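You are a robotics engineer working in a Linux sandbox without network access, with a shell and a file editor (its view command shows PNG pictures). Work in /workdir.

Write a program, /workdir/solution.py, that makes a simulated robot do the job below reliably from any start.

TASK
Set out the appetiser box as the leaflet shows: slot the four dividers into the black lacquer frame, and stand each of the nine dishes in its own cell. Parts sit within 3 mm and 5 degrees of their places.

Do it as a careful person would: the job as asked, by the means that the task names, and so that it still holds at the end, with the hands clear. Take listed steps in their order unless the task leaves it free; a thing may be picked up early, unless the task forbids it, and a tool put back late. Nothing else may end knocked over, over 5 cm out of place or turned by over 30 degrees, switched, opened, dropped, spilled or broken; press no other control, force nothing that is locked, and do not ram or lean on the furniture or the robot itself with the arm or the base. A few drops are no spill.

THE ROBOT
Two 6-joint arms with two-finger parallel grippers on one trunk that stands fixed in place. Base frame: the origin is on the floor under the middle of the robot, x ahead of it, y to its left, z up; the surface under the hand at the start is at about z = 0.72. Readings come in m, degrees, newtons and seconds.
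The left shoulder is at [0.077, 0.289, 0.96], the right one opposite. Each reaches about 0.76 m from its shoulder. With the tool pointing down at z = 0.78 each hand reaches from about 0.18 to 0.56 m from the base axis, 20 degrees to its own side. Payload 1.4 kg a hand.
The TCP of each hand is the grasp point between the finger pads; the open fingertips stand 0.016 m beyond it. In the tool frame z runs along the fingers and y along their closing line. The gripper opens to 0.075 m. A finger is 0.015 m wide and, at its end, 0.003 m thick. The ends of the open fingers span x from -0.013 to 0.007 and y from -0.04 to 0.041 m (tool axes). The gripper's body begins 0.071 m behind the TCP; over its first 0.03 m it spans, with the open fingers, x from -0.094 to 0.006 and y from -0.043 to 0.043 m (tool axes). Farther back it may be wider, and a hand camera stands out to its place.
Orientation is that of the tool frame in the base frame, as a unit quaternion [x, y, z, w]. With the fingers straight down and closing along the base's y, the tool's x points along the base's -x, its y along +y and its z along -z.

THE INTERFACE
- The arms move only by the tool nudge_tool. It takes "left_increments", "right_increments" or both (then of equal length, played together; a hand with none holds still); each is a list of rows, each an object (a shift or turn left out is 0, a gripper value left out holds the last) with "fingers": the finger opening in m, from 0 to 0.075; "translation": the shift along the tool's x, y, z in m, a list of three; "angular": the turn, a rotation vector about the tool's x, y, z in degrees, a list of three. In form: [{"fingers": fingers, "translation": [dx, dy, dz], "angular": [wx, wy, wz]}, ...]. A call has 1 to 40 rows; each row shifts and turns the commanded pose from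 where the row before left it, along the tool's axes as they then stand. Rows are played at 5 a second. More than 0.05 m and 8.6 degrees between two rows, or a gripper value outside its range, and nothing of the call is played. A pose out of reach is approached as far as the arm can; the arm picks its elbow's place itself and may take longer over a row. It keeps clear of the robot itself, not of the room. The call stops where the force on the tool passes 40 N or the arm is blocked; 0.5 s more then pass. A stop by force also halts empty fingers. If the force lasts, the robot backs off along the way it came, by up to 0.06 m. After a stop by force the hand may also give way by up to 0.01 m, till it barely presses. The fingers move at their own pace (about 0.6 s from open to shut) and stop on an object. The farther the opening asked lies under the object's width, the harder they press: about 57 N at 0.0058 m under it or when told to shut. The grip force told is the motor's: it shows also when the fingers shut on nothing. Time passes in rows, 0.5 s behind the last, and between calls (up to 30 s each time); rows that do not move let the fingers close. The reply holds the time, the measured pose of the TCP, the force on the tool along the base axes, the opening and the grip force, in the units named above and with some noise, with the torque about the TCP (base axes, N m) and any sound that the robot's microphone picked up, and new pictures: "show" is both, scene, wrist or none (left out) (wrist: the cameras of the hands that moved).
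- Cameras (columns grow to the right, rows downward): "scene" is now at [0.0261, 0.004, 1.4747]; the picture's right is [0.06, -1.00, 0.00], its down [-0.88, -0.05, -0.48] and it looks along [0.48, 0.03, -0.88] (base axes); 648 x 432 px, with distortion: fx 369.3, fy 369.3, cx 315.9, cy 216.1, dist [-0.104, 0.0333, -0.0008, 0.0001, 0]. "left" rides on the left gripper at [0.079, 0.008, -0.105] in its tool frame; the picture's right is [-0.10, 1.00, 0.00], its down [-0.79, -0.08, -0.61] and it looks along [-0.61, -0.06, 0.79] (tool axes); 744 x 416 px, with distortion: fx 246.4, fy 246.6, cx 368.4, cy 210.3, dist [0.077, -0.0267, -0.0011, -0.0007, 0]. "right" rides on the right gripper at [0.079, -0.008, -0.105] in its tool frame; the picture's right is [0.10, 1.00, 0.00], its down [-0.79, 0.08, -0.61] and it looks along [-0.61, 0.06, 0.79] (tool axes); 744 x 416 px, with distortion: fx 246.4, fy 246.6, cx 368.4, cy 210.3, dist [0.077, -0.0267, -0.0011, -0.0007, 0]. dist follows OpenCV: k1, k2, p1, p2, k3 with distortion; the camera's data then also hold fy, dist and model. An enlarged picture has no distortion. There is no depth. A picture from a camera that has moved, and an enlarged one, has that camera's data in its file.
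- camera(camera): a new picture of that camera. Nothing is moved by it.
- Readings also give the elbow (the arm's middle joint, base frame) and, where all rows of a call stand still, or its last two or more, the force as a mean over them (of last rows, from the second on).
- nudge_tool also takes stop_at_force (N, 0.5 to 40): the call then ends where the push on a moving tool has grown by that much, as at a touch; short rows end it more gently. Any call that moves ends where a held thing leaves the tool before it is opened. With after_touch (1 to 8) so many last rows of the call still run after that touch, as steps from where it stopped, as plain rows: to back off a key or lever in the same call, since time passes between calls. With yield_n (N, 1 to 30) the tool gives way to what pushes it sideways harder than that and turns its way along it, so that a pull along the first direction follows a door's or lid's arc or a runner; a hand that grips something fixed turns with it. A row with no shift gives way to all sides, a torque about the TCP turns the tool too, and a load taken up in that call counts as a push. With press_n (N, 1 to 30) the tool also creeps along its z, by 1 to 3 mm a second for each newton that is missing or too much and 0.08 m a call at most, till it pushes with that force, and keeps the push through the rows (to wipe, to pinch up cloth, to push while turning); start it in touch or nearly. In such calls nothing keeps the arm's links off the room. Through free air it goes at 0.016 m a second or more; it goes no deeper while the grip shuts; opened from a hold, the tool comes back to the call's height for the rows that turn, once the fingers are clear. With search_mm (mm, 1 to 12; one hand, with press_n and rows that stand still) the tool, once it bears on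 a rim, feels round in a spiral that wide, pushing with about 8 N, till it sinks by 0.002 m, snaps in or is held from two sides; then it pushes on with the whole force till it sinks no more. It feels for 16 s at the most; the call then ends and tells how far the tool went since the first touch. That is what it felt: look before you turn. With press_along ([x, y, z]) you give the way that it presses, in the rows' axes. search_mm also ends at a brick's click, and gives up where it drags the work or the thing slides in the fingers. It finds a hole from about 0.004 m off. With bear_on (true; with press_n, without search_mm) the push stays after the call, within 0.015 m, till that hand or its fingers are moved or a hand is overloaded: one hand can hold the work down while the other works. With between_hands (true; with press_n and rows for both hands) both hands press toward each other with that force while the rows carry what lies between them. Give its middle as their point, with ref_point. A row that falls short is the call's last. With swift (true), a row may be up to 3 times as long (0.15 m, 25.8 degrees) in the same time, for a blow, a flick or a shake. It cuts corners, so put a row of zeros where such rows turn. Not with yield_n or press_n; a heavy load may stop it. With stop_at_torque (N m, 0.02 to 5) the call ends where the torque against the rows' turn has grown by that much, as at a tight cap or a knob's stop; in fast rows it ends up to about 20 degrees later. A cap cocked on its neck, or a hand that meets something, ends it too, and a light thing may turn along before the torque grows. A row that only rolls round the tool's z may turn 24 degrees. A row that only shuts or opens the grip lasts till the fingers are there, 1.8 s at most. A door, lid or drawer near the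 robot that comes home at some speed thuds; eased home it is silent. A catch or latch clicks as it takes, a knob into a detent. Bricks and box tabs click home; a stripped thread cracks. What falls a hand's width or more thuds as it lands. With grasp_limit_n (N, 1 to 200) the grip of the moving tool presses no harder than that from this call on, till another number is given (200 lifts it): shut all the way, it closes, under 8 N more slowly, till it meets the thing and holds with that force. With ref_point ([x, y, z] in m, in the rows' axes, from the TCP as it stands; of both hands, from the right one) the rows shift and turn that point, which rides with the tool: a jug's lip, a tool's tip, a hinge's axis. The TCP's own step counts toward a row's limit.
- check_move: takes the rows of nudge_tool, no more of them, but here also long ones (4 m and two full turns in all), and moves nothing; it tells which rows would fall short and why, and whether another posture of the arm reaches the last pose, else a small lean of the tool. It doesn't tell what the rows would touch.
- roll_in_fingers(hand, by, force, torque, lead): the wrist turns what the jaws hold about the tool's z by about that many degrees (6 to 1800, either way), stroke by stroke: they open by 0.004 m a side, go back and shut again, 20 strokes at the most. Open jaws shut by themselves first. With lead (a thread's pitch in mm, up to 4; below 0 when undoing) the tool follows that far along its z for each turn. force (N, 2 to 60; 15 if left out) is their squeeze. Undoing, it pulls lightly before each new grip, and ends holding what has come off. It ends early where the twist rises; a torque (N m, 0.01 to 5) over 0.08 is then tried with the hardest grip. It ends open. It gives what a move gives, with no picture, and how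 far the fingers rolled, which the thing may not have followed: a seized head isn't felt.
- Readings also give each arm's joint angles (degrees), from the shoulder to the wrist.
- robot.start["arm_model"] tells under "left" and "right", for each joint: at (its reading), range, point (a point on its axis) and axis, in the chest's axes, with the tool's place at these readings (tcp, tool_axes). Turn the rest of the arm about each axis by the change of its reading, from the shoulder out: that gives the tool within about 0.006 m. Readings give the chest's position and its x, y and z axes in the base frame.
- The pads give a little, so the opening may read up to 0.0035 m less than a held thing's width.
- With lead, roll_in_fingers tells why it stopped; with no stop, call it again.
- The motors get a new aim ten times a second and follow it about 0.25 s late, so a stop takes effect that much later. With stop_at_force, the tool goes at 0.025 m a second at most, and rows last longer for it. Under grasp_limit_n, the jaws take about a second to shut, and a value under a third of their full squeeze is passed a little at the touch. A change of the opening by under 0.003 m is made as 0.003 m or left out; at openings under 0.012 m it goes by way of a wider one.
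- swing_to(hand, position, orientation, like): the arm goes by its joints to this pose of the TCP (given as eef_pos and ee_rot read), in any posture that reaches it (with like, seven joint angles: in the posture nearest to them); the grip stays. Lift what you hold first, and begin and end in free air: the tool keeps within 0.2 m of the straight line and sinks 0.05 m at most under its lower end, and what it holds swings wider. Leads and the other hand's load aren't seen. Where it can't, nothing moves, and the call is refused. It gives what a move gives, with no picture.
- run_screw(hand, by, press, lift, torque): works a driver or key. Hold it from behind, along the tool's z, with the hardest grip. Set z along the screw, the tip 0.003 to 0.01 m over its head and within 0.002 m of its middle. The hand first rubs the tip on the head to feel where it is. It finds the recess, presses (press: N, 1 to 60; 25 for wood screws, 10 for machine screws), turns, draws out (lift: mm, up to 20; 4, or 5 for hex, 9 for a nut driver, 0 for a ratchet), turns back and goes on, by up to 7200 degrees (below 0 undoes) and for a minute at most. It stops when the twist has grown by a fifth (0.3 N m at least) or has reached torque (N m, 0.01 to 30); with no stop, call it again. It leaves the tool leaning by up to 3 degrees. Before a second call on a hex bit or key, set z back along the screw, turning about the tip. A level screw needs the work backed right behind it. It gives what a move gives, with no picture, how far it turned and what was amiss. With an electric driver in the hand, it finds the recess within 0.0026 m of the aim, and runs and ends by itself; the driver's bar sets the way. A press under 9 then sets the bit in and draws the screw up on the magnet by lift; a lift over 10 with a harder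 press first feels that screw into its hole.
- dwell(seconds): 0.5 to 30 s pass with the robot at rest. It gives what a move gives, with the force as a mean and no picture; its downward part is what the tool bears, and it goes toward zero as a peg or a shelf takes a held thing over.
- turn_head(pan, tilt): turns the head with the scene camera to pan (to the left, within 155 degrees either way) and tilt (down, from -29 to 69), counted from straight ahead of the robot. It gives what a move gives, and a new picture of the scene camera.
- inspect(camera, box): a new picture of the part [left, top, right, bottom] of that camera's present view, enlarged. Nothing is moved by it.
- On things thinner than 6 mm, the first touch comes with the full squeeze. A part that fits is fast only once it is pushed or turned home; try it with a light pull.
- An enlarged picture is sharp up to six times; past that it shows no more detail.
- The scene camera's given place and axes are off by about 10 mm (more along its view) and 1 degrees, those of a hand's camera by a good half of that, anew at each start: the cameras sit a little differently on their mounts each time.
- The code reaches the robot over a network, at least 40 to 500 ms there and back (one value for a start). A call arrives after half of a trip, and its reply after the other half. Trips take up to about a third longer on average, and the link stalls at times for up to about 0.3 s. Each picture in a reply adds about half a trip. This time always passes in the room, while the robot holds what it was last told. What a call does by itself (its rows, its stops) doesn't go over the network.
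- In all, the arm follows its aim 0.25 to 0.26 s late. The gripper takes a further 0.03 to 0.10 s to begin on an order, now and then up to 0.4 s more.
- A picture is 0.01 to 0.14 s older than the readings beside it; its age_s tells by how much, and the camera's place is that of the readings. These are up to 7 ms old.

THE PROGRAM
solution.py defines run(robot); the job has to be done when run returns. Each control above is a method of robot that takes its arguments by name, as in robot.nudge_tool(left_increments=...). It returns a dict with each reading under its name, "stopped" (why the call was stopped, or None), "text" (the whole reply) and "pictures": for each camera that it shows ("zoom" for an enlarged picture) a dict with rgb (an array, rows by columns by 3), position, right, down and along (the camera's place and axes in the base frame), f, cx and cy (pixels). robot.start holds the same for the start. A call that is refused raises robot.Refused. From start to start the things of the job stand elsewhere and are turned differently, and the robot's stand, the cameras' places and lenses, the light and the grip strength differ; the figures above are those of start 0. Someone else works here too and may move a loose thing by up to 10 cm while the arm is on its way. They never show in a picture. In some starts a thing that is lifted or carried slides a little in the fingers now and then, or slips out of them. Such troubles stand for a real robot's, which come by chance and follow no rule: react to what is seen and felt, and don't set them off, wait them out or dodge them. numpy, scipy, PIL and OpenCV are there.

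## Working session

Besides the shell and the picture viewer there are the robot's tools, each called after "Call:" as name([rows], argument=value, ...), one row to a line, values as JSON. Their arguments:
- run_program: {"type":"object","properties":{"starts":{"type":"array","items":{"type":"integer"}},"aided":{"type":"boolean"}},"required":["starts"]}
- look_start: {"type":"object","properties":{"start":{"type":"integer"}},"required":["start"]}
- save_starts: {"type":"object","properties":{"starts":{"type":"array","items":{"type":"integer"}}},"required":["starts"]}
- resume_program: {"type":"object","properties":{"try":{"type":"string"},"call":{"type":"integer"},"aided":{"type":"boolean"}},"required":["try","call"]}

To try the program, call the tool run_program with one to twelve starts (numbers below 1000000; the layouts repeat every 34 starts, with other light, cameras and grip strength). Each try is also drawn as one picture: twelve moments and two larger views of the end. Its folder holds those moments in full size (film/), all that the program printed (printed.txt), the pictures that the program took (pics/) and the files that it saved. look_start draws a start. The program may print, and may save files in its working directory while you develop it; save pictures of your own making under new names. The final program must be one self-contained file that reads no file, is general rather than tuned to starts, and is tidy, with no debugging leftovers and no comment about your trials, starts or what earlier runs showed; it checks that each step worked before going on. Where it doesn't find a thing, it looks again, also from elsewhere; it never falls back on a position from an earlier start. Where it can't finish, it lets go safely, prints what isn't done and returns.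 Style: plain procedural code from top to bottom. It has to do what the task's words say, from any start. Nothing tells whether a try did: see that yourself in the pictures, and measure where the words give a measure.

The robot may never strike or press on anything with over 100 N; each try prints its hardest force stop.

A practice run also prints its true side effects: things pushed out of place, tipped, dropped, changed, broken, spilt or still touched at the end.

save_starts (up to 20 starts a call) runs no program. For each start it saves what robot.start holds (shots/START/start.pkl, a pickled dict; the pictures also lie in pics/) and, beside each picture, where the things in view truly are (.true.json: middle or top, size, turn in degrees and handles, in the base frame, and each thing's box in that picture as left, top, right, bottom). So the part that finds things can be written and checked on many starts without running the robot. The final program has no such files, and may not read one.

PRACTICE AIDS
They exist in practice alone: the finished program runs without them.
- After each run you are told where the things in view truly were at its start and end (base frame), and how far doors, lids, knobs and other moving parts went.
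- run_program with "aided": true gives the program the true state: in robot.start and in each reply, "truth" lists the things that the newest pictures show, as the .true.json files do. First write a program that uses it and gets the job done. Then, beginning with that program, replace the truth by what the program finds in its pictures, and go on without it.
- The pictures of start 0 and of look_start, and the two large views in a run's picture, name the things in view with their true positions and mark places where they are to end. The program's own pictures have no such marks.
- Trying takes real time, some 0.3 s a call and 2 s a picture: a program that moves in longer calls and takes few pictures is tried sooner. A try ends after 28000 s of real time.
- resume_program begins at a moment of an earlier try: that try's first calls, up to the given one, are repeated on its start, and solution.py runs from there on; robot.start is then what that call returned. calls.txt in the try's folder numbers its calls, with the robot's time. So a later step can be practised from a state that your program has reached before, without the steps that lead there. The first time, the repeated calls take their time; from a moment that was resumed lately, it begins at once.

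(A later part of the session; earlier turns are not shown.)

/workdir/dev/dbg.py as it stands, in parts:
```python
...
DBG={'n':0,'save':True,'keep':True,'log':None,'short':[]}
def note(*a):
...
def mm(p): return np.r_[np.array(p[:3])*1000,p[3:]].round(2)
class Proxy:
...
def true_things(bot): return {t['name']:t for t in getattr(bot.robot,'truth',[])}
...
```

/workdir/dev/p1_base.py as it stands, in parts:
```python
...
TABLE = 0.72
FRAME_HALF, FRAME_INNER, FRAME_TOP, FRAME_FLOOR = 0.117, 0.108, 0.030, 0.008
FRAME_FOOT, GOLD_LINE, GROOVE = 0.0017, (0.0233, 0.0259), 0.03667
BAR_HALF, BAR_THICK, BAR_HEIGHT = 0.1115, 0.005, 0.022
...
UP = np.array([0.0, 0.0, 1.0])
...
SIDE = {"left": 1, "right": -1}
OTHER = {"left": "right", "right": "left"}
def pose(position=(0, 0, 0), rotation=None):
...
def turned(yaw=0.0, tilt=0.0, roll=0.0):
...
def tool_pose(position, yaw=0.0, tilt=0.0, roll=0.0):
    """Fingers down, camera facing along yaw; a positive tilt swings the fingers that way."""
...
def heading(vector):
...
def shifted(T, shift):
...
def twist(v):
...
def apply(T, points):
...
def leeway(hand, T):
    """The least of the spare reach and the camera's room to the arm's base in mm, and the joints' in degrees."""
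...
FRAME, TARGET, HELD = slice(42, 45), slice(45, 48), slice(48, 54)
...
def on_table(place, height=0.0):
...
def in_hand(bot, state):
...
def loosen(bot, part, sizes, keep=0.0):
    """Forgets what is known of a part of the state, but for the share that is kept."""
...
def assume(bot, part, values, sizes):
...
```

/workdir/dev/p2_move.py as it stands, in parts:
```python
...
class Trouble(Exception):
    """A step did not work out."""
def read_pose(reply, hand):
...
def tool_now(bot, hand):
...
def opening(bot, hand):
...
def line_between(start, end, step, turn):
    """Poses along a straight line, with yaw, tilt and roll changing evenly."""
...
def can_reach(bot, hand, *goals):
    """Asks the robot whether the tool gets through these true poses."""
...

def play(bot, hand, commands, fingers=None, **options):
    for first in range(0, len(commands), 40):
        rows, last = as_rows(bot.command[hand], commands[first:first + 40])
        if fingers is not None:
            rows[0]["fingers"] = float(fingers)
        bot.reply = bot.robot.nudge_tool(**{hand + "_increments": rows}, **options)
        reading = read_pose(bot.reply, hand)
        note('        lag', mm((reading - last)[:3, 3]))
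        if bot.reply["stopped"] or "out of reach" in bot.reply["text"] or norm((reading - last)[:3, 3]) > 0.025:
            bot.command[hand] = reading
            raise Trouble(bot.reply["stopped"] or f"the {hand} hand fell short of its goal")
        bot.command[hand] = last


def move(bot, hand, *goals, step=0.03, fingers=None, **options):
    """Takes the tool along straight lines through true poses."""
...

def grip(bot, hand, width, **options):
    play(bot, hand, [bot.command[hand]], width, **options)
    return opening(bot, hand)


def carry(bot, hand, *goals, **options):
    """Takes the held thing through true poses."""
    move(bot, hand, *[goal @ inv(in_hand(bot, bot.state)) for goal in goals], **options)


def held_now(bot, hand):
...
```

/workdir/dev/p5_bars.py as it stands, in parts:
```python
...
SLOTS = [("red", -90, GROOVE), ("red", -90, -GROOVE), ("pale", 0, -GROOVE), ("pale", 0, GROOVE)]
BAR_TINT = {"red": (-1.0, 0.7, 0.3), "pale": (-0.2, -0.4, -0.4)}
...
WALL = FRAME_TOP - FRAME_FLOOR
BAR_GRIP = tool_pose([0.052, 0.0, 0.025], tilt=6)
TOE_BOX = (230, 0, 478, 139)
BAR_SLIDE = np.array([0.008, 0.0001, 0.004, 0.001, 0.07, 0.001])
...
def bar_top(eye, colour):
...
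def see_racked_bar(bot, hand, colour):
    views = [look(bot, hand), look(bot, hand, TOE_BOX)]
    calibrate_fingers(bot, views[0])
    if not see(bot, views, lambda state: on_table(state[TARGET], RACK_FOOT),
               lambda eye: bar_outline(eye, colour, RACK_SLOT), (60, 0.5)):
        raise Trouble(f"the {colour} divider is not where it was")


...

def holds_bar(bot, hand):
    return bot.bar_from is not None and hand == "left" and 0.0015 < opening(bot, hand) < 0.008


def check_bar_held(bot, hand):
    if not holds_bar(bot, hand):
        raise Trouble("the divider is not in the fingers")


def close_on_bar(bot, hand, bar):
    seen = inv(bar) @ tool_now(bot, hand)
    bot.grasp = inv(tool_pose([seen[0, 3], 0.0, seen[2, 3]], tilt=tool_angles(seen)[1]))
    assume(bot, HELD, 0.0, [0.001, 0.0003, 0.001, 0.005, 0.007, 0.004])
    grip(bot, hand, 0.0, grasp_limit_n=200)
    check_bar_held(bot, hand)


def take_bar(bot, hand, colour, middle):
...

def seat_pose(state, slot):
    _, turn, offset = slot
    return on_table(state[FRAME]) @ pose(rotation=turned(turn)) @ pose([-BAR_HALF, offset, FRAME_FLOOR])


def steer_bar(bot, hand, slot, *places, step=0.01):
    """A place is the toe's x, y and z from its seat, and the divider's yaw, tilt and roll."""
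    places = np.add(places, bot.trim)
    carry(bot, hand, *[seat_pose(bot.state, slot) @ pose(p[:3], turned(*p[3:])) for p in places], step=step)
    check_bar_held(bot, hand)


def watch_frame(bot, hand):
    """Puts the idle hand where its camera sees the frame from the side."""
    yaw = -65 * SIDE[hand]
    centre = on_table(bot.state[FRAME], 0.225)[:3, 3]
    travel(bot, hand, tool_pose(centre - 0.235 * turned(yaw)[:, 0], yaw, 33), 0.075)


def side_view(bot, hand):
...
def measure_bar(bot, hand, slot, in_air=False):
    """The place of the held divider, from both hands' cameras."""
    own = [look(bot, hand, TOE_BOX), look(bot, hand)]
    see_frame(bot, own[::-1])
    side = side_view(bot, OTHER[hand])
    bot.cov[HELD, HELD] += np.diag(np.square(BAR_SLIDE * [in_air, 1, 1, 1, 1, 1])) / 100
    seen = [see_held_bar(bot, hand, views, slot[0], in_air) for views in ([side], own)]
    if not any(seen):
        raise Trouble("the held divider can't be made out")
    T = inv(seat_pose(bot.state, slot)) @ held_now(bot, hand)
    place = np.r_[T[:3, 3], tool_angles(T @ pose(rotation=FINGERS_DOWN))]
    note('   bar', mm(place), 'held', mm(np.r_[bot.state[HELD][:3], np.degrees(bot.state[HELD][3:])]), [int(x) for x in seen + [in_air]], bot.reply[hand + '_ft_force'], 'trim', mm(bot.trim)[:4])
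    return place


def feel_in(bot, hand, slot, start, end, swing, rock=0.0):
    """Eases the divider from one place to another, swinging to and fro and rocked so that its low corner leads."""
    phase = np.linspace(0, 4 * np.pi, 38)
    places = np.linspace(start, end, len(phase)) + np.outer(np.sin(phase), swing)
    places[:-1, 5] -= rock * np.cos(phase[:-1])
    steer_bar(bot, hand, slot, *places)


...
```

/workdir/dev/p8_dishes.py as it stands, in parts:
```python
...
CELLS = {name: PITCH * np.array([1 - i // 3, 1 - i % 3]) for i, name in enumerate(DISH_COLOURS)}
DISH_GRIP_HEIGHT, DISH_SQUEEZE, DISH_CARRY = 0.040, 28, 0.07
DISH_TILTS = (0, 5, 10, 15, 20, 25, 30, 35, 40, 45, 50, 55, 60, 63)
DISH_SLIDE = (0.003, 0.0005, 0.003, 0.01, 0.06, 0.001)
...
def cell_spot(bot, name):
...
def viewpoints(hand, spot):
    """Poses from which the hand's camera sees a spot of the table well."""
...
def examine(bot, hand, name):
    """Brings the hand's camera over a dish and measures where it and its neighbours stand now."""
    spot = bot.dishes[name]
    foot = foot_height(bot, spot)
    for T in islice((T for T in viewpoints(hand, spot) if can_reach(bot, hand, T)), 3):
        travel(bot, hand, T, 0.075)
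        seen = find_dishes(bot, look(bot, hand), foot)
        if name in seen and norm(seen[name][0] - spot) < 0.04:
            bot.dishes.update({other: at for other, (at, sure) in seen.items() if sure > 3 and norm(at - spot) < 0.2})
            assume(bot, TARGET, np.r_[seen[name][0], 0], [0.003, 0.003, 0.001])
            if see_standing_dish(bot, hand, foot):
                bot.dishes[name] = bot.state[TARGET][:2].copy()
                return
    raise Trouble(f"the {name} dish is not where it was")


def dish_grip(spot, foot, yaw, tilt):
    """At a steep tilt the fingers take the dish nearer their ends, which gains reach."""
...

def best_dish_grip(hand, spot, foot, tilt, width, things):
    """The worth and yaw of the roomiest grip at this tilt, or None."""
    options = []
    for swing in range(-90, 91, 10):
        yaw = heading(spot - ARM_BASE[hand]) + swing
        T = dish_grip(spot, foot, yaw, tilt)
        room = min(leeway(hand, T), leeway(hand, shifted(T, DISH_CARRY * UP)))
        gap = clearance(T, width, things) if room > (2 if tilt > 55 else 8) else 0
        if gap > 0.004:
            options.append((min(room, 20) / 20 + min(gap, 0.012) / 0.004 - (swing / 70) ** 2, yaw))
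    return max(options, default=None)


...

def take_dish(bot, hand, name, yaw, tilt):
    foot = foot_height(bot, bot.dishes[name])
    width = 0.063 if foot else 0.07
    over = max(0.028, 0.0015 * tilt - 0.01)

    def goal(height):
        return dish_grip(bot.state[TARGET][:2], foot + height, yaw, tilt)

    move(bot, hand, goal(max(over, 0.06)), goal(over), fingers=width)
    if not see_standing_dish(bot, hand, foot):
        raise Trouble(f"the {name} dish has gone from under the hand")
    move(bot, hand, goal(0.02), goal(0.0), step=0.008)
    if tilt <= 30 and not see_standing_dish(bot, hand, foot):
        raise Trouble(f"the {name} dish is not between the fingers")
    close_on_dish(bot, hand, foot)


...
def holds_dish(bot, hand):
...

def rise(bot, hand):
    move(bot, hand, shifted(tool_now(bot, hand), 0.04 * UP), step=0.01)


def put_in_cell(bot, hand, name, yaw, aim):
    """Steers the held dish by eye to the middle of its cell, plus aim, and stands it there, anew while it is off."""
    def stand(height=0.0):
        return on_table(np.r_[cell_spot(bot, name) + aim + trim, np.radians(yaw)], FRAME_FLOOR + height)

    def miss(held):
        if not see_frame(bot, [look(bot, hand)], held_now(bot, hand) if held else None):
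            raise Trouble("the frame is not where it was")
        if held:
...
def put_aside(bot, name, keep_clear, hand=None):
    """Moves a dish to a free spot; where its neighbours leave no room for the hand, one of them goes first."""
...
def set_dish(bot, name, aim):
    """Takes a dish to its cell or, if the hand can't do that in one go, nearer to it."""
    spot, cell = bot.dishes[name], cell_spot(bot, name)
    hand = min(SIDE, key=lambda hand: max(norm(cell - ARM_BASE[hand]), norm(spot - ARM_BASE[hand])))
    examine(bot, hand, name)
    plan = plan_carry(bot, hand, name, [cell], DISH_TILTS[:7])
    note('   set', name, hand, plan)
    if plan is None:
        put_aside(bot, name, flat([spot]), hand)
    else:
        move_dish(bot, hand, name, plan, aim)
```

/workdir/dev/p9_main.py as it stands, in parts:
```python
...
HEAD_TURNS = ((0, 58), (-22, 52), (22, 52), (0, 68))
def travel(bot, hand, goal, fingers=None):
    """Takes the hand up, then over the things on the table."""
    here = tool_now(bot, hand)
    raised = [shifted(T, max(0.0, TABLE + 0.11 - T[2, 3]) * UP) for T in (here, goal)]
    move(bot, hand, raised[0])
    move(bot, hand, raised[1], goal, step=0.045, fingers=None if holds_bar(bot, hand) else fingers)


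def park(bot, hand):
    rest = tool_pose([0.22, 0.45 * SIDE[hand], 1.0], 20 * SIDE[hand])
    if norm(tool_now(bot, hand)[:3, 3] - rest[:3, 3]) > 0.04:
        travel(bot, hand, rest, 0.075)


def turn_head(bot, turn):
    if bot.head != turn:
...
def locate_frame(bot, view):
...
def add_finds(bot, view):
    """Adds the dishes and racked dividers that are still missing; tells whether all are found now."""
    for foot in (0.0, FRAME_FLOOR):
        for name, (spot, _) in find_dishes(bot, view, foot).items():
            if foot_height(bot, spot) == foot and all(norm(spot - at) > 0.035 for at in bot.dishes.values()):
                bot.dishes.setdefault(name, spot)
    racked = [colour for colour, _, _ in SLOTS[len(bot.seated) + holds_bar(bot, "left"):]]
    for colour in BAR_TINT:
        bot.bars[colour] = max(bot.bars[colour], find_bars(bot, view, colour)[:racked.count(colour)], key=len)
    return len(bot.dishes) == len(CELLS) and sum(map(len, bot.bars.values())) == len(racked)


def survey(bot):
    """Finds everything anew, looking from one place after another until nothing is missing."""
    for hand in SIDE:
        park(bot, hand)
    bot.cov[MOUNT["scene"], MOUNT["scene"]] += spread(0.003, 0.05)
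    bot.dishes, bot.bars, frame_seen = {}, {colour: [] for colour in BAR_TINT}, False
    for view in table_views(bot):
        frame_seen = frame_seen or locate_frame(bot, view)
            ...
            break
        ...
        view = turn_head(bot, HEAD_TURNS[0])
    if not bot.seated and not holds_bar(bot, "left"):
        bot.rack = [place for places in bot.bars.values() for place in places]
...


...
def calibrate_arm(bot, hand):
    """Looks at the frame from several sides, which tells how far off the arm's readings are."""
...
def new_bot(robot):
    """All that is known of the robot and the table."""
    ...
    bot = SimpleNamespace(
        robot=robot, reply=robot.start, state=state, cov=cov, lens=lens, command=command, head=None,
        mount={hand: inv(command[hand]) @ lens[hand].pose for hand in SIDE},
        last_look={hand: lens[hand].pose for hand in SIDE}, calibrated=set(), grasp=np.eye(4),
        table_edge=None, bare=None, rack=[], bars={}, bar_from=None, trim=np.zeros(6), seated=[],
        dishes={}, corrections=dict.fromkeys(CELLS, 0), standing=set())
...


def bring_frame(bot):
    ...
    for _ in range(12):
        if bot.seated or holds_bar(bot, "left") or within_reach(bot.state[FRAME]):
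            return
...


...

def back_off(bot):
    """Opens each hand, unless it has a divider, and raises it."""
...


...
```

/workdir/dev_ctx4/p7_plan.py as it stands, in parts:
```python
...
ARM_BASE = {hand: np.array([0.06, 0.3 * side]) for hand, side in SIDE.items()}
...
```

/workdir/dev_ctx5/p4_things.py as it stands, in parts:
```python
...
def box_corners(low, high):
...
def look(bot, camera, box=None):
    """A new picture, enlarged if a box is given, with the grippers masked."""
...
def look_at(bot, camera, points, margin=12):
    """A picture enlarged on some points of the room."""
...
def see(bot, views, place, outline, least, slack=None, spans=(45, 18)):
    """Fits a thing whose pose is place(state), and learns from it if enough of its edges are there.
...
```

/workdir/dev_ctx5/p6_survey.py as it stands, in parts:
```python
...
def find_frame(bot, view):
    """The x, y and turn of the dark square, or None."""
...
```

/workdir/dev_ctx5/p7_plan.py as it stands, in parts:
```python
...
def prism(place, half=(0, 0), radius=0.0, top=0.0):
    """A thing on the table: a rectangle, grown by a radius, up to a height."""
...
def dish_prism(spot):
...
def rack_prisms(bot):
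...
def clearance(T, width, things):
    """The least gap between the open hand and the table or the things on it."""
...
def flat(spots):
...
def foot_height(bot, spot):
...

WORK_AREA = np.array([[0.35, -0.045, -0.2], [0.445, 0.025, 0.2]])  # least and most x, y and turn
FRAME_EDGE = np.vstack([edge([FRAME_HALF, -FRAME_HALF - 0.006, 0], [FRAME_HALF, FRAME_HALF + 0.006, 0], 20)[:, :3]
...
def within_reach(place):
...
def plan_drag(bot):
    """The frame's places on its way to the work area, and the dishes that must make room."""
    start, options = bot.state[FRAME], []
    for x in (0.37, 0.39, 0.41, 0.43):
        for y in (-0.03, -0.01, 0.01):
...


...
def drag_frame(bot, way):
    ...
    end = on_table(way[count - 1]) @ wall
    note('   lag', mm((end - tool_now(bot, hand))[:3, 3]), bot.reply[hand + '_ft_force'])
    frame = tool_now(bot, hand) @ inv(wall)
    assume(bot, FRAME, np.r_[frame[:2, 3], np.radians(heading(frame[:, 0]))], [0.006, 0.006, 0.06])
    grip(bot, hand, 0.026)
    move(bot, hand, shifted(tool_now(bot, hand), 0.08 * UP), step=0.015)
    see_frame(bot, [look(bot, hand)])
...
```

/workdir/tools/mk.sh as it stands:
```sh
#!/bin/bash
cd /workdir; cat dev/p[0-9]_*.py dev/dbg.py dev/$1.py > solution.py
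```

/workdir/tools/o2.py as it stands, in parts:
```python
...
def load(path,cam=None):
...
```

Call:
resume_program(try="027_start115", call=665, aided=true)

```text
start 115: the program ran to its end; ended at 960 s after 15 calls; force stops 0; side effects: hb dish teal is still touched; picture: runs/029_start115/film.png
truly, at the start (base frame, m): lacquer frame middle [0.557, 0.115, 0.735], turned -97.0 degrees; red divider middle [0.54, 0.448, 0.735], turned 0.0 degrees; pale divider middle [0.54, 0.396, 0.735], turned 0.0 degrees; red divider middle [0.54, 0.344, 0.735], turned 0.0 degrees; pale divider middle [0.54, 0.292, 0.735], turned 0.0 degrees; edamame dish middle [0.461, -0.235, 0.742], turned 23.0 degrees; tofu dish middle [0.641, -0.129, 0.742], turned -95.0 degrees; pumpkin dish middle [0.568, -0.107, 0.742], turned -92.0 degrees; black bean dish middle [0.39, -0.084, 0.742], turned -120.0 degrees; radish dish middle [0.535, -0.402, 0.742], turned 172.0 degrees; roe dish middle [0.47, -0.07, 0.742], turned -173.0 degrees; omelette dish middle [0.702, -0.371, 0.742], turned -53.0 degrees; cucumber dish middle [0.383, -0.321, 0.742], turned 123.0 degrees; plum dish middle [0.73, -0.122, 0.742], turned -29.0 degrees
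truly, at the end (base frame, m): lacquer frame middle [0.432, -0.005, 0.735], turned -91.0 degrees; red divider middle [0.395, -0.004, 0.739], turned -91.0 degrees; pale divider middle [0.432, 0.032, 0.739], turned -1.0 degrees; red divider middle [0.469, -0.005, 0.739], turned -91.0 degrees; pale divider middle [0.432, -0.042, 0.739], turned -1.0 degrees; edamame dish middle [0.507, 0.068, 0.75], turned 52.0 degrees; tofu dish middle [0.507, -0.007, 0.75], turned -77.0 degrees; pumpkin dish middle [0.504, -0.079, 0.75], turned -86.0 degrees; black bean dish middle [0.434, 0.069, 0.75], turned -108.0 degrees; radish dish middle [0.432, -0.005, 0.75], turned -134.0 degrees; roe dish middle [0.431, -0.077, 0.75], turned -171.0 degrees; omelette dish middle [0.36, 0.07, 0.75], turned 24.0 degrees; cucumber dish middle [0.358, -0.003, 0.75], turned 172.0 degrees; plum dish middle [0.519, -0.18, 0.813], turned -29.0 degrees
closed 936.2 0.0515 7.7 [0.5167, -0.179, 0.7603] [([0.517, -0.178, 0.743], -28.0, 0)]
over 940.6 0.0515 7.1 [0.3661, -0.0803, 0.8282] [([0.367, -0.08, 0.809], -28.0, 0)]
over 946.1 0.0515 7.5 [0.3659, -0.0801, 0.8283] [([0.367, -0.08, 0.809], -28.0, 0)]
over 951.6 0.0515 7.0 [0.366, -0.0794, 0.8276] [([0.367, -0.079, 0.809], -28.0, 0)]
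over 957.0 0.0515 7.4 [0.3661, -0.0798, 0.8272] [([0.367, -0.08, 0.808], -28.0, 0)]
```

```bash
cd /workdir && sed -i 's/^FORCE=7/FORCE=14/' dev/e14.py && bash tools/mk.sh e14
```

```text
(no output)
```

Call:
resume_program(try="027_start115", call=665, aided=true)

```text
start 115: the program ran to its end; ended at 943 s after 7 calls; force stops 0; side effects: none; picture: runs/030_start115/film.png
truly, at the start (base frame, m): lacquer frame middle [0.557, 0.115, 0.735], turned -97.0 degrees; red divider middle [0.54, 0.448, 0.735], turned 0.0 degrees; pale divider middle [0.54, 0.396, 0.735], turned 0.0 degrees; red divider middle [0.54, 0.344, 0.735], turned 0.0 degrees; pale divider middle [0.54, 0.292, 0.735], turned 0.0 degrees; edamame dish middle [0.461, -0.235, 0.742], turned 23.0 degrees; tofu dish middle [0.641, -0.129, 0.742], turned -95.0 degrees; pumpkin dish middle [0.568, -0.107, 0.742], turned -92.0 degrees; black bean dish middle [0.39, -0.084, 0.742], turned -120.0 degrees; radish dish middle [0.535, -0.402, 0.742], turned 172.0 degrees; roe dish middle [0.47, -0.07, 0.742], turned -173.0 degrees; omelette dish middle [0.702, -0.371, 0.742], turned -53.0 degrees; cucumber dish middle [0.383, -0.321, 0.742], turned 123.0 degrees; plum dish middle [0.73, -0.122, 0.742], turned -29.0 degrees
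truly, at the end (base frame, m): lacquer frame middle [0.432, -0.005, 0.735], turned -91.0 degrees; red divider middle [0.395, -0.004, 0.739], turned -91.0 degrees; pale divider middle [0.432, 0.032, 0.739], turned -1.0 degrees; red divider middle [0.469, -0.005, 0.739], turned -91.0 degrees; pale divider middle [0.432, -0.042, 0.739], turned -1.0 degrees; edamame dish middle [0.507, 0.068, 0.75], turned 52.0 degrees; tofu dish middle [0.507, -0.007, 0.75], turned -77.0 degrees; pumpkin dish middle [0.504, -0.079, 0.75], turned -86.0 degrees; black bean dish middle [0.434, 0.069, 0.75], turned -108.0 degrees; radish dish middle [0.432, -0.005, 0.75], turned -134.0 degrees; roe dish middle [0.431, -0.077, 0.75], turned -171.0 degrees; omelette dish middle [0.36, 0.07, 0.75], turned 24.0 degrees; cucumber dish middle [0.358, -0.003, 0.75], turned 172.0 degrees; plum dish middle [0.606, -0.202, 0.742], turned 176.0 degrees
closed 935.8 0.0515 14.3 [0.5154, -0.1799, 0.7589] [([0.517, -0.178, 0.743], -28.0, 0)]
stopped in row 7 (right hand): the held thing left the tool; the commanded pose is now the measured one
lost 940.1 0.0221 0.1 [0.4655, -0.1452, 0.8285] [([0.606, -0.202, 0.742], 176.0, 180)]
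later 940.1 0.0221 0.1 [0.4655, -0.1452, 0.8285] [([0.606, -0.202, 0.742], 176.0, 180)]
```

```bash
cd /workdir && cat > dev/e13.py <<'E'
def run(robot):
    import os
    print('read',os.path.exists('/workdir/runs/027_start115/log.txt'),os.getcwd())
    DBG['log']=open('log.txt','w')
    bot=new_bot(robot); hand='right'
    def tour(tag):
        out=[]
        for p,yaw in (([0.45,-0.1,0.87],20),([0.3,-0.5,0.87],-30),([0.35,0.0,0.87],50),([0.5,-0.35,0.87],0),([0.22,-0.45,1.0],-20)):
            play(bot,hand,line_between(bot.command[hand],tool_pose(p,yaw),0.045,7)); R=read_pose(bot.reply,hand)
            out.append(np.r_[1000*(R-bot.command[hand])[:3,3],np.degrees(Rotation.from_matrix(R[:3,:3]@bot.command[hand][:3,:3].T).as_rotvec())])
        print(tag,np.mean(out,0).round(1),np.std(out,0).round(1))
    play(bot,'left',line_between(bot.command['left'],tool_pose([0.22,0.45,1.0],20),0.045,7))
    tour('start')
    for k in range(3):
        robot.nudge_tool(right_increments=[{'translation':[0.004,0.003,0],'angular':[1.0,-1,1]}])
        if k==0: tour('spoilt')
        T=bot.command[hand]
        r=robot.swing_to(hand=hand,position=T[:3,3].round(4).tolist(),orientation=Rotation.from_matrix(T[:3,:3]).as_quat().round(5).tolist(),like=bot.reply['right_joint angles'])
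        print(r['time_s']-bot.reply['time_s'],r['stopped'],[l for l in r['text'].split('\n') if l and not l.startswith(('time_s','left_','right_','chest','head pan'))],(1000*(read_pose(r,hand)-T)[:3,3]).round(1))
        tour('synced')
    try: play(bot,hand,line_between(bot.command[hand],tool_pose([0.6,-0.35,0.9],0),0.045,7))
    except Trouble as e: print([l for l in bot.reply['text'].split('\n') if l and not l.startswith(('time_s','left_','right_','chest','head pan'))],bot.reply['right_eef_pos'])
    tour('after reach')
E
bash tools/mk.sh e13
```

```text
(no output)
```

Call:
run_program(starts=[0])

```text
start 0: the program ran to its end; ended at 100 s after 38 calls; force stops 0; side effects: none; picture: runs/031_start0/film.png
truly, at the start (base frame, m): lacquer frame middle [0.568, 0.118, 0.735], turned -61.0 degrees; red divider middle [0.44, 0.448, 0.735], turned 0.0 degrees; pale divider middle [0.44, 0.396, 0.735], turned 0.0 degrees; red divider middle [0.44, 0.344, 0.735], turned 0.0 degrees; pale divider middle [0.44, 0.292, 0.735], turned 0.0 degrees; edamame dish middle [0.352, 0.022, 0.742], turned 22.0 degrees; tofu dish middle [0.521, -0.239, 0.742], turned 68.0 degrees; pumpkin dish middle [0.528, -0.114, 0.742], turned 108.0 degrees; black bean dish middle [0.702, -0.133, 0.742], turned -114.0 degrees; radish dish middle [0.349, -0.197, 0.742], turned 91.0 degrees; roe dish middle [0.553, -0.362, 0.742], turned -81.0 degrees; omelette dish middle [0.36, 0.1, 0.742], turned 174.0 degrees; cucumber dish middle [0.264, -0.071, 0.742], turned 132.0 degrees; plum dish middle [0.419, -0.106, 0.742], turned 139.0 degrees
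truly, at the end (base frame, m): lacquer frame middle [0.568, 0.118, 0.735], turned -61.0 degrees; red divider middle [0.44, 0.448, 0.735], turned 0.0 degrees; pale divider middle [0.44, 0.396, 0.735], turned 0.0 degrees; red divider middle [0.44, 0.344, 0.735], turned 0.0 degrees; pale divider middle [0.44, 0.292, 0.735], turned 0.0 degrees; edamame dish middle [0.352, 0.022, 0.742], turned 22.0 degrees; tofu dish middle [0.521, -0.239, 0.742], turned 68.0 degrees; pumpkin dish middle [0.528, -0.114, 0.742], turned 108.0 degrees; black bean dish middle [0.702, -0.133, 0.742], turned -114.0 degrees; radish dish middle [0.349, -0.197, 0.742], turned 91.0 degrees; roe dish middle [0.553, -0.362, 0.742], turned -81.0 degrees; omelette dish middle [0.36, 0.1, 0.742], turned 174.0 degrees; cucumber dish middle [0.264, -0.071, 0.742], turned 132.0 degrees; plum dish middle [0.419, -0.106, 0.742], turned 139.0 degrees; lantern leaflet middle [0.38, -0.711, 0.873], turned 0.0 degrees
read True /workdir/runs/031_start0
start [ 1.4 -0.7  1.3  0.  -0.1 -0.1] [0.1 0.8 0.8 0.3 0.2 0.3]
spoilt [ 1.6 -1.7 -2.2 -1.4 -0.7 -1. ] [3.8 1.8 4.1 0.2 0.2 0.2]
1.2000000000000028 None [] [-0.3  0.6 -0.6]
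synced [ 0.7 -0.8  0.2 -0.  -0.1 -0. ] [1.8 0.9 1.3 0.2 0.2 0.3]
2.3999999999999986 None [] [-0.3 -0.  -0.5]
synced [ 1.1  0.6  1.2  0.  -0.2 -0.2] [1.6 1.  0.7 0.2 0.2 0.2]
2.5 None [] [-0.1  0.   0.1]
synced [-0.7 -0.3  0.5 -0.1 -0.1 -0.1] [0.5 0.9 1.7 0.1 0.1 0.2]
['right hand out of reach, approached as far as the arm can: row 8 (row 8: joint 4 at its end (1 is at the shoulder); short by 0.032 m and 2.0 degrees)', "right joints allow a turn about the tool's z of: [120.0, -110.0]"] [0.5033, -0.3777, 0.9219]
after reach [-10.3   2.2   9.7   0.6   2.1  -0.2] [2.4 1.5 4.1 0.1 0.1 0.2]
```

```bash
cd /workdir && cat > tmp/t.py <<'E'
exec(open('/workdir/tools/o2.py').read())
st=np.zeros(54)
for x in (0.35,0.40,0.445):
  for y in (-0.045,-0.02,0.025):
    st[FRAME]=x,y,0; out=[]
    for slot in SLOTS:
        ok=[t for t in range(-20,40,2) if min(leeway('left',shifted(seat_pose(st,slot)@pose([0,0,0.013],turned(0,t))@BAR_GRIP,h*UP)) for h in (0,0.04))>2]
        out.append((min(ok),max(ok)) if ok else None)
    print(x,y,out)
E
python3 tmp/t.py
```

```text
0.35 -0.045 [(-20, 38), (-20, 38), (-20, 38), (-20, 38)]
0.35 -0.02 [(-20, 38), (-20, 38), (-20, 38), (-20, 38)]
0.35 0.025 [(-20, 38), (-20, 38), (-20, 38), (-20, 38)]
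0.4 -0.045 [(-14, 38), (-20, 38), (-14, 38), (-20, 38)]
0.4 -0.02 [(-20, 38), (-20, 38), (-20, 38), (-20, 38)]
0.4 0.025 [(-20, 38), (-20, 38), (-20, 38), (-20, 38)]
0.445 -0.045 [(-2, 38), (-20, 38), (-4, 38), (-20, 38)]
0.445 -0.02 [(-8, 38), (-20, 38), (-10, 38), (-20, 38)]
0.445 0.025 [(-20, 38), (-20, 38), (-18, 38), (-20, 38)]
```

```bash
cd /workdir && cat > tools/ed.py <<'E'
def sub(f,a,b,n=1):
    f='/workdir/dev/'+f; s=open(f).read(); assert s.count(a)>=1,(f,a); open(f,'w').write(s.replace(a,b) if n==0 else s.replace(a,b,n))
def between(f,a,b,new):
    f='/workdir/dev/'+f; s=open(f).read(); i=s.index(a); j=s.index(b,i) if b else len(s); open(f,'w').write(s[:i]+new+s[j:])
E
python3 - <<'E'
exec(open('/workdir/tools/ed.py').read())
f='p2_move.py'
sub(f,'''            bot.command[hand] = reading
''','''            bot.command, bot.adrift = {side: read_pose(bot.reply, side) for side in SIDE}, set(SIDE)
''')
sub(f,'def grip(bot','''def swing_home(bot, hand):
    """Rows are relative, and a stop leaves the commanded pose unknown; a swing on the spot fixes it again."""
    T = bot.command[hand]
    bot.reply = bot.robot.swing_to(hand=hand, position=T[:3, 3].tolist(), like=bot.reply[hand + "_joint angles"],
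                                   orientation=Rotation.from_matrix(T[:3, :3]).as_quat().tolist())
    bot.adrift.discard(hand)


def grip(bot''')
f='p9_main.py'
sub(f,'''        travel(bot, hand, rest, 0.075)
''','''        travel(bot, hand, rest, 0.075)
    if hand in bot.adrift:
        swing_home(bot, hand)
''')
sub(f,'command=command, head=None,','command=command, adrift=set(SIDE), head=None,')
sub(f,'bar_from=None, trim','bar_hand=None, bar_from=None, trim')
sub(f,'holds_bar(bot, "left"):]]','holds_bar(bot):]]')
sub(f,'not bot.seated and not holds_bar(bot, "left")','not bot.seated and not bot.rack')
sub(f,'bot.seated or holds_bar(bot, "left") or','bot.seated or holds_bar(bot) or')
sub(f,'None if holds_bar(bot, hand) else fingers','None if hand == bot.bar_hand else fingers')
between(f,'def back_off','def run(','''def set_down(bot, hand):
    """Lowers what the hand holds until it touches something."""
    here = tool_now(bot, hand)
    with suppress(Trouble):
        move(bot, hand, shifted(here, (TABLE + 0.02 - here[2, 3]) * UP), step=0.005, stop_at_force=8)


def back_off(bot):
    """Opens each hand, unless it has a divider, and raises it."""
    if not holds_bar(bot):
        bot.bar_hand = None
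    for hand in SIDE:
        with suppress(Trouble, bot.robot.Refused):
            if holds_dish(bot, hand):
                set_down(bot, hand)
            if hand != bot.bar_hand:
                grip(bot, hand, min(max(opening(bot, hand) + 0.011, 0.024), 0.075))
            here = tool_now(bot, hand)
            move(bot, hand, shifted(here, max(0.0, TABLE + 0.11 - here[2, 3]) * UP), step=0.01)


def give_up(bot):
    """Puts down a held divider, clears the hands and tells what is left."""
    if holds_bar(bot):
        with suppress(Trouble, bot.robot.Refused):
            rack_bar(bot, bot.bar_hand)
    if holds_bar(bot):
        set_down(bot, bot.bar_hand)
    bot.bar_hand = None
    back_off(bot)
    left = [f"a {colour} divider" for colour, _, _ in SLOTS[len(bot.seated):]]
    print("Not done:", ", ".join(left + [f"the {name} dish" for name in CELLS if name not in bot.standing]))


''')
f='p7_plan.py'
sub(f,'[[0.35, -0.045, -0.2], [0.445, 0.025, 0.2]]','[[0.355, -0.045, -0.2], [0.435, 0.025, 0.2]]')
sub(f,'for x in (0.37, 0.39, 0.41, 0.43):','for x in (0.37, 0.385, 0.4, 0.415):')
sub(f,'''    note('   lag', mm((end - tool_now(bot, hand))[:3, 3]), bot.reply[hand + '_ft_force'])
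''','''    note('   lag', mm((end - tool_now(bot, hand))[:3, 3]), bot.reply[hand + '_ft_force'])
    further = shifted(end, 0.6 * (end - tool_now(bot, hand))[:3, 3] * [1, 1, 0])
    if leeway(hand, further) > 10:
        move(bot, hand, further, step=0.003)
''')
f='p5_bars.py'
between(f,'def holds_bar','def close_on_bar','''def holds_bar(bot):
    return bot.bar_hand is not None and 0.0015 < opening(bot, bot.bar_hand) < 0.008


def check_bar_held(bot):
    if not holds_bar(bot):
        raise Trouble("the divider is not in the fingers")


''')
sub(f,'check_bar_held(bot, hand)','check_bar_held(bot)',0)
sub(f,'''    grip(bot, hand, 0.0, grasp_limit_n=200)
''','''    bot.bar_hand = hand
    grip(bot, hand, 0.0, grasp_limit_n=200)
''')
sub(f,'TOE_BOX = (230, 0, 478, 139)','TOE_BOX = {"left": (230, 0, 478, 139), "right": (258, 0, 506, 139)}')
sub(f,'look(bot, hand, TOE_BOX)','look(bot, hand, TOE_BOX[hand])',0)
between(f,'def seat_pose','def watch_frame','''def seat_pose(state, slot):
    _, turn, offset = slot
    return on_table(state[FRAME]) @ pose(rotation=turned(turn)) @ pose([-BAR_HALF, offset, FRAME_FLOOR])


def steer_bar(bot, hand, seat, *places, step=0.01):
    """A place is the toe's x, y and z from its seat, and the divider's yaw, tilt and roll."""
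    carry(bot, hand, *[seat @ pose(p[:3], turned(*p[3:])) for p in places], step=step)
    check_bar_held(bot)


''')
between(f,'def feel_in',None,'''def feel_in(bot, hand, seat, start, end, swing, rock=0.0):
    """Eases the divider from one place to another, swinging to and fro and rocked so that its low corner leads."""
    phase = np.linspace(0, 4 * np.pi, 38)
    places = np.linspace(start, end, len(phase)) + np.outer(np.sin(phase), swing)
    places[:-1, 5] -= rock * np.cos(phase[:-1])
    steer_bar(bot, hand, seat, *places)


def rack_bar(bot, hand):
    """Stands the held divider back where it was taken from and lets go."""
    travel(bot, hand, shifted(bot.bar_from, 0.03 * UP) @ inv(in_hand(bot, bot.state)))
    feel_in(bot, hand, bot.bar_from, [0, 0, 0.008, 0, 2, 0], [0, 0, -0.003, 0, 0, 0], [0, 0.003, 0, 0, 0, 0])
    grip(bot, hand, 0.024)
    bot.bar_hand = None
    rise(bot, hand)


def let_go_of_bar(bot, hand, slot, home):
    """Opens the fingers and tells whether the divider sits. If not, it is gripped anew as it lies."""
    def lying(state):
        return seat_pose(state, slot) @ twist(state[HELD])

    held = inv(seat_pose(bot.state, slot)) @ held_now(bot, hand)
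    grip(bot, hand, 0.02)
    side = side_view(bot, OTHER[hand])
    assume(bot, HELD, 0.0 if home else [0, 0, held[2, 3] / 2, 0, -0.075, 0], [0.0005, 0.0003, 0.008, 0.01, 0.05, 0.001 if home else 0.01])
    seen = see(bot, [side], lying, lambda eye: bar_top(eye, slot[0]), (30, 0.5), None, (40, 15))
    ends = apply(twist(bot.state[HELD]), [[0, 0, 0], [2 * BAR_HALF, 0, 0]])[:, 2]
    note('   home', seen, (1000 * ends).round(1), bot.reply[hand + '_ft_force'])
    if seen and ends.max() < 0.0055:
        return True
    move(bot, hand, lying(bot.state) @ BAR_GRIP, step=0.005)
    close_on_bar(bot, hand, lying(bot.state))
    return False


def insert_bar(bot, hand, slot):
    """The toe sideways into its groove, the other end down into its own, then home; tells whether it sits."""
    def seat(trim=0.0):
        return seat_pose(bot.state, slot) @ pose([0, trim, 0])

    depth, trim = WALL - 0.009, 0.0
    steer_bar(bot, hand, seat(), [0.01, 0, depth + 0.05, 0, 10, 0], [0.01, 0, depth + 0.02, 0, 10, 0], step=0.03)
    measure_bar(bot, hand, slot, True)
    for size in (0.003, 0.0045, 0.006, 0.0075):
        steer_bar(bot, hand, seat(trim), [0.01, 0, depth, 0, 10, 0], step=0.004)
        feel_in(bot, hand, seat(trim), [0.004, 0, depth, 0, 10, 0], [-0.003, 0, depth, 0, 10, 0], [0, size, 0, 0, 0, 0])
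        place = measure_bar(bot, hand, slot)
        if place[0] < 0.0028:
            break
        trim -= 0.5 * np.clip(place[1], -0.005, 0.005)
    else:
        return False
    steer_bar(bot, hand, seat(trim), [-0.004, 0, depth, 0, 7, 0], [-0.004, 0, depth, 0, 4, 0], step=0.002)
    for size, tilt, push in ((1.2, 3.0, 0.005), (1.7, 1.5, 0.007), (2.2, 1.5, 0.009)):
        feel_in(bot, hand, seat(trim), [-push, 0, depth, 0, tilt, 0], [-push, 0, depth, 0, -0.5, 0], [0, 0, 0, size, 0, 0], 4)
        place = measure_bar(bot, hand, slot)
        if place[2] + 2 * BAR_HALF * max(0, np.sin(np.radians(place[4]))) < WALL - 0.004:
            break
    else:
        return let_go_of_bar(bot, hand, slot, False)
    for _ in range(2):
        feel_in(bot, hand, seat(), [0, 0, 0.012, 0, 0, 0], [0, 0, -0.003, 0, -0.5, 0], [0.003, 0, 0, 0, 0, 0])
        if let_go_of_bar(bot, hand, slot, True):
            return True
    return False


def set_bar(bot, slot):
    """One hand, as a rule the left on the rack's side, sets a divider while the other one watches."""
    colour, turn, offset = slot
    hand = bot.bar_hand or "left"
    if hand == "right" and turn:
        slot = colour, -turn, -offset
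    watch_frame(bot, OTHER[hand])
    side_view(bot, OTHER[hand])
    if bot.bar_hand is None:
        if not bot.bars[colour]:
            raise Trouble(f"no {colour} divider is to be seen in the rack")
        take_bar(bot, hand, colour, min(bot.bars[colour], key=lambda middle: middle[1]))
    for _ in range(4):
        if insert_bar(bot, hand, slot):
            bot.seated.append(slot)
            bot.bar_hand = None
            return
        carry(bot, hand, shifted(held_now(bot, hand), 0.035 * UP), step=0.005)
    raise Trouble(f"the {colour} divider won't go into its grooves")
''')
sub(f,", 'trim', mm(bot.trim)[:4])",")")
sub('p9_main.py',' trim=np.zeros(6),','')
f='p8_dishes.py'
between(f,'def best_dish_grip','def take_dish','''def dish_grips(hand, spot, foot, tilt, things):
    """The worth and yaw of each grip at this tilt that has room, best first."""
    options = []
    for swing in range(-90, 91, 10):
        yaw = heading(spot - ARM_BASE[hand]) + swing
        T = dish_grip(spot, foot, yaw, tilt)
        room = min(leeway(hand, T), leeway(hand, shifted(T, DISH_CARRY * UP)))
        gap = clearance(T, 0.062 if foot else 0.07, things) if room > (2 if tilt > 55 else 8) else 0
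        if gap > 0.004:
            options.append((min(room, 20) / 20 + min(gap, 0.012) / 0.004 - (swing / 70) ** 2, yaw))
    return sorted(options, reverse=True)


def plan_carry(bot, hand, name, spots, tilts):
    """The first of the spots that the dish can be taken to, with the tilt and both yaws for it."""
    start = bot.dishes[name]
    others = [dish_prism(at) for other, at in bot.dishes.items() if other != name] + rack_prisms(bot)

    def grips_at(spot, tilt):
        foot = foot_height(bot, spot)
        frame = prism(bot.state[FRAME], (FRAME_HALF, FRAME_HALF), top=FRAME_TOP - 0.012 * (foot > 0))
        return dish_grips(hand, spot, foot, tilt, others + [frame])

    def reachable(spot, tilt, grips):
        while grips and not can_get_to(bot, hand, dish_grip(spot, foot_height(bot, spot), grips[0][1], tilt)):
            grips.pop(0)
        return bool(grips)

    picks = {tilt: grips_at(start, tilt) for tilt in tilts}
    for spot in spots:
        puts = {tilt: grips_at(spot, tilt) for tilt in tilts if picks[tilt]}
        worth = {tilt: picks[tilt][0][0] + puts[tilt][0][0] - abs(tilt) / 15 for tilt in puts if puts[tilt]}
        for tilt in sorted(worth, key=worth.get, reverse=True):
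            if reachable(start, tilt, picks[tilt]) and reachable(spot, tilt, puts[tilt]):
                return SimpleNamespace(spot=spot, tilt=tilt, take_yaw=picks[tilt][0][1], put_yaw=puts[tilt][0][1])
    return None


''')
sub(f,'DISH_TILTS = (0, 5,','DISH_TILTS = (-20, -10, 0, 5,')
sub(f,'DISH_TILTS[:7]','[tilt for tilt in DISH_TILTS if tilt <= 30]')
between(f,'def rise(','def put_in_cell','')
sub(f,'if can_reach(bot, hand, T)), 3)','if can_reach(bot, hand, T)), 3)')
sub(f,'''    spot, cell = bot.dishes[name], cell_spot(bot, name)
''','''    spot, cell = bot.dishes[name], cell_spot(bot, name)
    for other, at in bot.dishes.items():
        if other != name and norm(at - cell) < GROOVE:
            return put_aside(bot, other, flat([spot]))
''')
sub('p2_move.py','def play(bot','''def can_get_to(bot, hand, goal):
    """Whether the tool can come down onto a pose from above."""
    return can_reach(bot, hand, shifted(goal, 0.07 * UP), goal)


def play(bot''')
sub('p2_move.py','def carry(bot','''def rise(bot, hand, height=0.04):
    move(bot, hand, shifted(tool_now(bot, hand), height * UP), step=0.01)


def carry(bot''')
sub('p9_main.py','''        if bot.seated or holds_bar(bot) or within_reach(bot.state[FRAME]):
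            return
        way, blocking = plan_drag(bot)
''','''        inside = [name for name, spot in bot.dishes.items() if foot_height(bot, spot)]
        if bot.seated or bot.bar_hand or (within_reach(bot.state[FRAME]) and not inside):
            return
        way, blocking = plan_drag(bot)
        blocking = inside + blocking
''')
E
grep -n "holds_bar(bot, " dev/p*.py; cat > dev/e13.py <<'E'
def run(robot):
    DBG['log']=open('log.txt','w')
    bot=new_bot(robot)
    for hand in SIDE: park(bot,hand)
    for hand,spot in (('right',[0.231,-0.156]),('right',[0.223,-0.144]),('left',[0.235,0.095]),('right',[0.231,-0.05]),('right',[0.233,-0.379]),('right',[0.22,-0.28]),('left',[0.22,0.0]),('left',[0.231,-0.156])):
        spot=np.array(spot); out=[]
        for tilt in (-20,-10,0,10,20):
            g=dish_grips(hand,spot,0,tilt,[]); h=heading(spot-ARM_BASE[hand])
            out.append(f'{tilt}:'+''.join(('+' if can_get_to(bot,hand,dish_grip(spot,0,h+s,tilt)) else 'x') if any(abs(y-h-s)<1 for _,y in g) else '.' for s in range(-90,91,10)))
        print(hand[0],spot,*out,sum(can_reach(bot,hand,T) for T in viewpoints(hand,spot)))
E
bash tools/mk.sh e13
```

```text
(no output)
```

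Call:
run_program(starts=[0], aided=true)

```text
start 0: the program ran to its end; ended at 276 s after 583 calls; force stops 0; side effects: none; picture: runs/032_start0/film.png
truly, at the start (base frame, m): lacquer frame middle [0.568, 0.118, 0.735], turned -61.0 degrees; red divider middle [0.44, 0.448, 0.735], turned 0.0 degrees; pale divider middle [0.44, 0.396, 0.735], turned 0.0 degrees; red divider middle [0.44, 0.344, 0.735], turned 0.0 degrees; pale divider middle [0.44, 0.292, 0.735], turned 0.0 degrees; edamame dish middle [0.352, 0.022, 0.742], turned 22.0 degrees; tofu dish middle [0.521, -0.239, 0.742], turned 68.0 degrees; pumpkin dish middle [0.528, -0.114, 0.742], turned 108.0 degrees; black bean dish middle [0.702, -0.133, 0.742], turned -114.0 degrees; radish dish middle [0.349, -0.197, 0.742], turned 91.0 degrees; roe dish middle [0.553, -0.362, 0.742], turned -81.0 degrees; omelette dish middle [0.36, 0.1, 0.742], turned 174.0 degrees; cucumber dish middle [0.264, -0.071, 0.742], turned 132.0 degrees; plum dish middle [0.419, -0.106, 0.742], turned 139.0 degrees
truly, at the end (base frame, m): lacquer frame middle [0.568, 0.118, 0.735], turned -61.0 degrees; red divider middle [0.44, 0.448, 0.735], turned 0.0 degrees; pale divider middle [0.44, 0.396, 0.735], turned 0.0 degrees; red divider middle [0.44, 0.344, 0.735], turned 0.0 degrees; pale divider middle [0.44, 0.292, 0.735], turned 0.0 degrees; edamame dish middle [0.352, 0.022, 0.742], turned 22.0 degrees; tofu dish middle [0.521, -0.239, 0.742], turned 68.0 degrees; pumpkin dish middle [0.528, -0.114, 0.742], turned 108.0 degrees; black bean dish middle [0.702, -0.133, 0.742], turned -114.0 degrees; radish dish middle [0.349, -0.197, 0.742], turned 91.0 degrees; roe dish middle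 [0.553, -0.362, 0.742], turned -81.0 degrees; omelette dish middle [0.36, 0.1, 0.742], turned 174.0 degrees; cucumber dish middle [0.264, -0.071, 0.742], turned 132.0 degrees; plum dish middle [0.419, -0.106, 0.742], turned 139.0 degrees; lantern leaflet middle [0.38, -0.711, 0.873], turned 0.0 degrees
r [ 0.231 -0.156] -20:+++++++++++++++xxxx -10:+++++++++++++++xxxx 0:+++++++.....+++xxxx 10:xxxxxx.......++xxxx 20:xxxxx.........+xxxx 4
r [ 0.223 -0.144] -20:+++++++++++++xxxxxx -10:++++++++++++xxxxxxx 0:+++++++.....xxxxxxx 10:xxxxxx.......xxxxxx 20:xxxxx.........xxxxx 4
l [0.235 0.095] -20:xxxxx++++++++++++++ -10:xxxxx++++++++++++++ 0:xxxxx++++++++++++++ 10:xxxxx++++xxxxxxxxxx 20:xxxxx++++xxxxxxxxxx 6
r [ 0.231 -0.05 ] -20:+++++++++++++xxxxxx -10:+++++++++++++xxxxxx 0:+++++++++++++xxxxxx 10:xxxxxxxxx++++xxxxxx 20:xxxxxxxxxxxx+xxxxxx 6
r [ 0.233 -0.379] -20:xx+++++.....+++++++ -10:xx+++.........+++++ 0:xx++...........++++ 10:xx++...........++++ 20:xx+.............++x 2
r [ 0.22 -0.28] -20:xx...............xx -10:xx...............xx 0:................... 10:................... 20:................... 2
l [0.22 0.  ] -20:xxxxxxxxx++++++++++ -10:xxxxxxxxx++++++++++ 0:xxxxxxxxxx+++++++++ 10:xxxxxxxxxxxxxxxxxxx 20:xxxxxxxxxxxxxxxxxxx 6
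l [ 0.231 -0.156] -20:x.................+ -10:xx...............++ 0:xxxxx.........+++++ 10:xxxxxxx++++xxxxxxxx 20:xxxxxxx+++xxxxxxxxx 6
```

```bash
cd /workdir && cat > tmp/t.py <<'E'
exec(open('/workdir/tools/o2.py').read())
seen=set(); L=[]
for f in glob.glob('/workdir/shots/*/pics/*scene.true.json'):
    s=int(f.split('/')[3])%34
    if s in seen: continue
    seen.add(s)
    for t in json.load(open(f))['things']:
        if 'dish' in t['name']:
            p=np.array(t['centre'][:2]); d=min(norm(p-b) for b in ARM_BASE.values())
            L.append((round(d,3),s,t['name'],p.tolist()))
print(len(seen)); L.sort()
for d,s,n,p in L[:8]:
    print(d,s,n,p,[len(dish_grips('right',np.array(p),0,t,[])) for t in (-20,-10,0,10)],[len(dish_grips('right',np.array(p)-[0.012,0],0,t,[])) for t in (-20,-10,0,10)],len(viewpoints('right',np.array(p))))
print(L[-4:])
E
python3 tmp/t.py
```

```text
34
0.181 31 edamame dish [0.232, -0.356] [10, 8, 6, 6] [6, 6, 4, 0] 2
0.19 10 omelette dish [0.233, -0.379] [14, 10, 8, 8] [8, 8, 6, 6] 2
0.194 10 pumpkin dish [0.245, -0.24] [16, 10, 8, 8] [10, 8, 8, 8] 2
0.195 2 omelette dish [0.231, -0.393] [16, 10, 8, 8] [10, 8, 8, 8] 2
0.197 2 cucumber dish [0.257, -0.299] [19, 10, 10, 8] [10, 8, 8, 8] 2
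0.201 14 black bean dish [0.233, -0.403] [19, 12, 10, 8] [14, 10, 8, 8] 2
0.203 1 pumpkin dish [0.262, -0.279] [19, 12, 10, 10] [14, 10, 8, 8] 2
0.204 28 omelette dish [0.264, -0.313] [19, 12, 10, 10] [14, 10, 8, 8] 2
[(np.float64(0.693), 13, 'plum dish', [0.73, -0.122]), (np.float64(0.699), 25, 'tofu dish', [0.736, -0.123]), (np.float64(0.723), 19, 'pumpkin dish', [0.733, -0.037]), (np.float64(0.729), 8, 'roe dish', [0.783, -0.203])]
```

```bash
cd /workdir && cat >> dev/dbg.py <<'E'
def pack(v): return {k:(cv2.imencode('.png',x)[1] if k in('rgb','hidden') else x) for k,x in vars(v).items() if k!='tone'}
def unpack(d):
    d=dict(d); d['rgb']=cv2.imdecode(d['rgb'],1); d['hidden']=cv2.imdecode(d['hidden'],0)
    d['tone']=cv2.GaussianBlur(np.sqrt(d['rgb'].astype(np.float32)+4),(0,0),0.7); return SimpleNamespace(**d)
def freeze(bot):
    d={k:v for k,v in vars(bot).items() if k not in('robot','lens','before','reply')}
    d['lens']={c:pack(v) for c,v in bot.lens.items()}; d['reply']={k:v for k,v in bot.reply.items() if k!='pictures'}
    d['before']=pack(bot.before) if getattr(bot,'before',None) else None
    return pickle.loads(pickle.dumps(d))
def thaw(d,robot=None):
    bot=SimpleNamespace(**d); bot.robot=robot; bot.lens={c:unpack(v) for c,v in d['lens'].items()}
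    bot.before=unpack(d['before']) if d['before'] else None
    return bot
def revive(robot,seated):
    r=robot.dwell(seconds=0.5); r['pictures']={c:robot.camera(camera=c)['pictures'][c] for c in ('left','right','scene')}
    robot.start=r; bot=new_bot(robot); bot.seated=SLOTS[:seated]; back_off(bot)
    for hand in SIDE: park(bot,hand)
    v=turn_head(bot,HEAD_TURNS[0]); bot.dishes={}; bot.bars={c:[] for c in BAR_TINT}
    bot.seated=[]; bot.state[FRAME]=find_frame(bot,v); loosen(bot,FRAME,[.012,.012,.05]); bot.seated=SLOTS[:seated]
    add_finds(bot,v); locate_frame(bot,v)
    for hand in SIDE: calibrate_arm(bot,hand)
    return bot
E
cat > dev/e15.py <<'E'
def run(robot):
    DBG['log']=open('log.txt','w'); robot=Proxy(robot)
    bot=revive(robot,4); v=turn_head(bot,HEAD_TURNS[0]); t=true_things(bot)
    off=bot.state[FRAME][:2]-t['lacquer frame']['centre'][:2]; spot=np.array(t['plum dish']['centre'][:2])+off
    out=[]
    for T in viewpoints('right',spot)[:3]+[tool_pose(np.r_[spot-[0.03,0],TABLE+0.06],0,45)]:
        travel(bot,'right',T,0.075)
        out.append([pack(look(bot,'right')),pack(look_at(bot,'right',box_corners(np.r_[spot-0.04,TABLE],np.r_[spot+0.04,TABLE+0.05])))])
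    pickle.dump(dict(bot=freeze(bot),spot=spot,views=out),open('case.pkl','wb'))
E
bash tools/mk.sh e15
```

```text
(no output)
```

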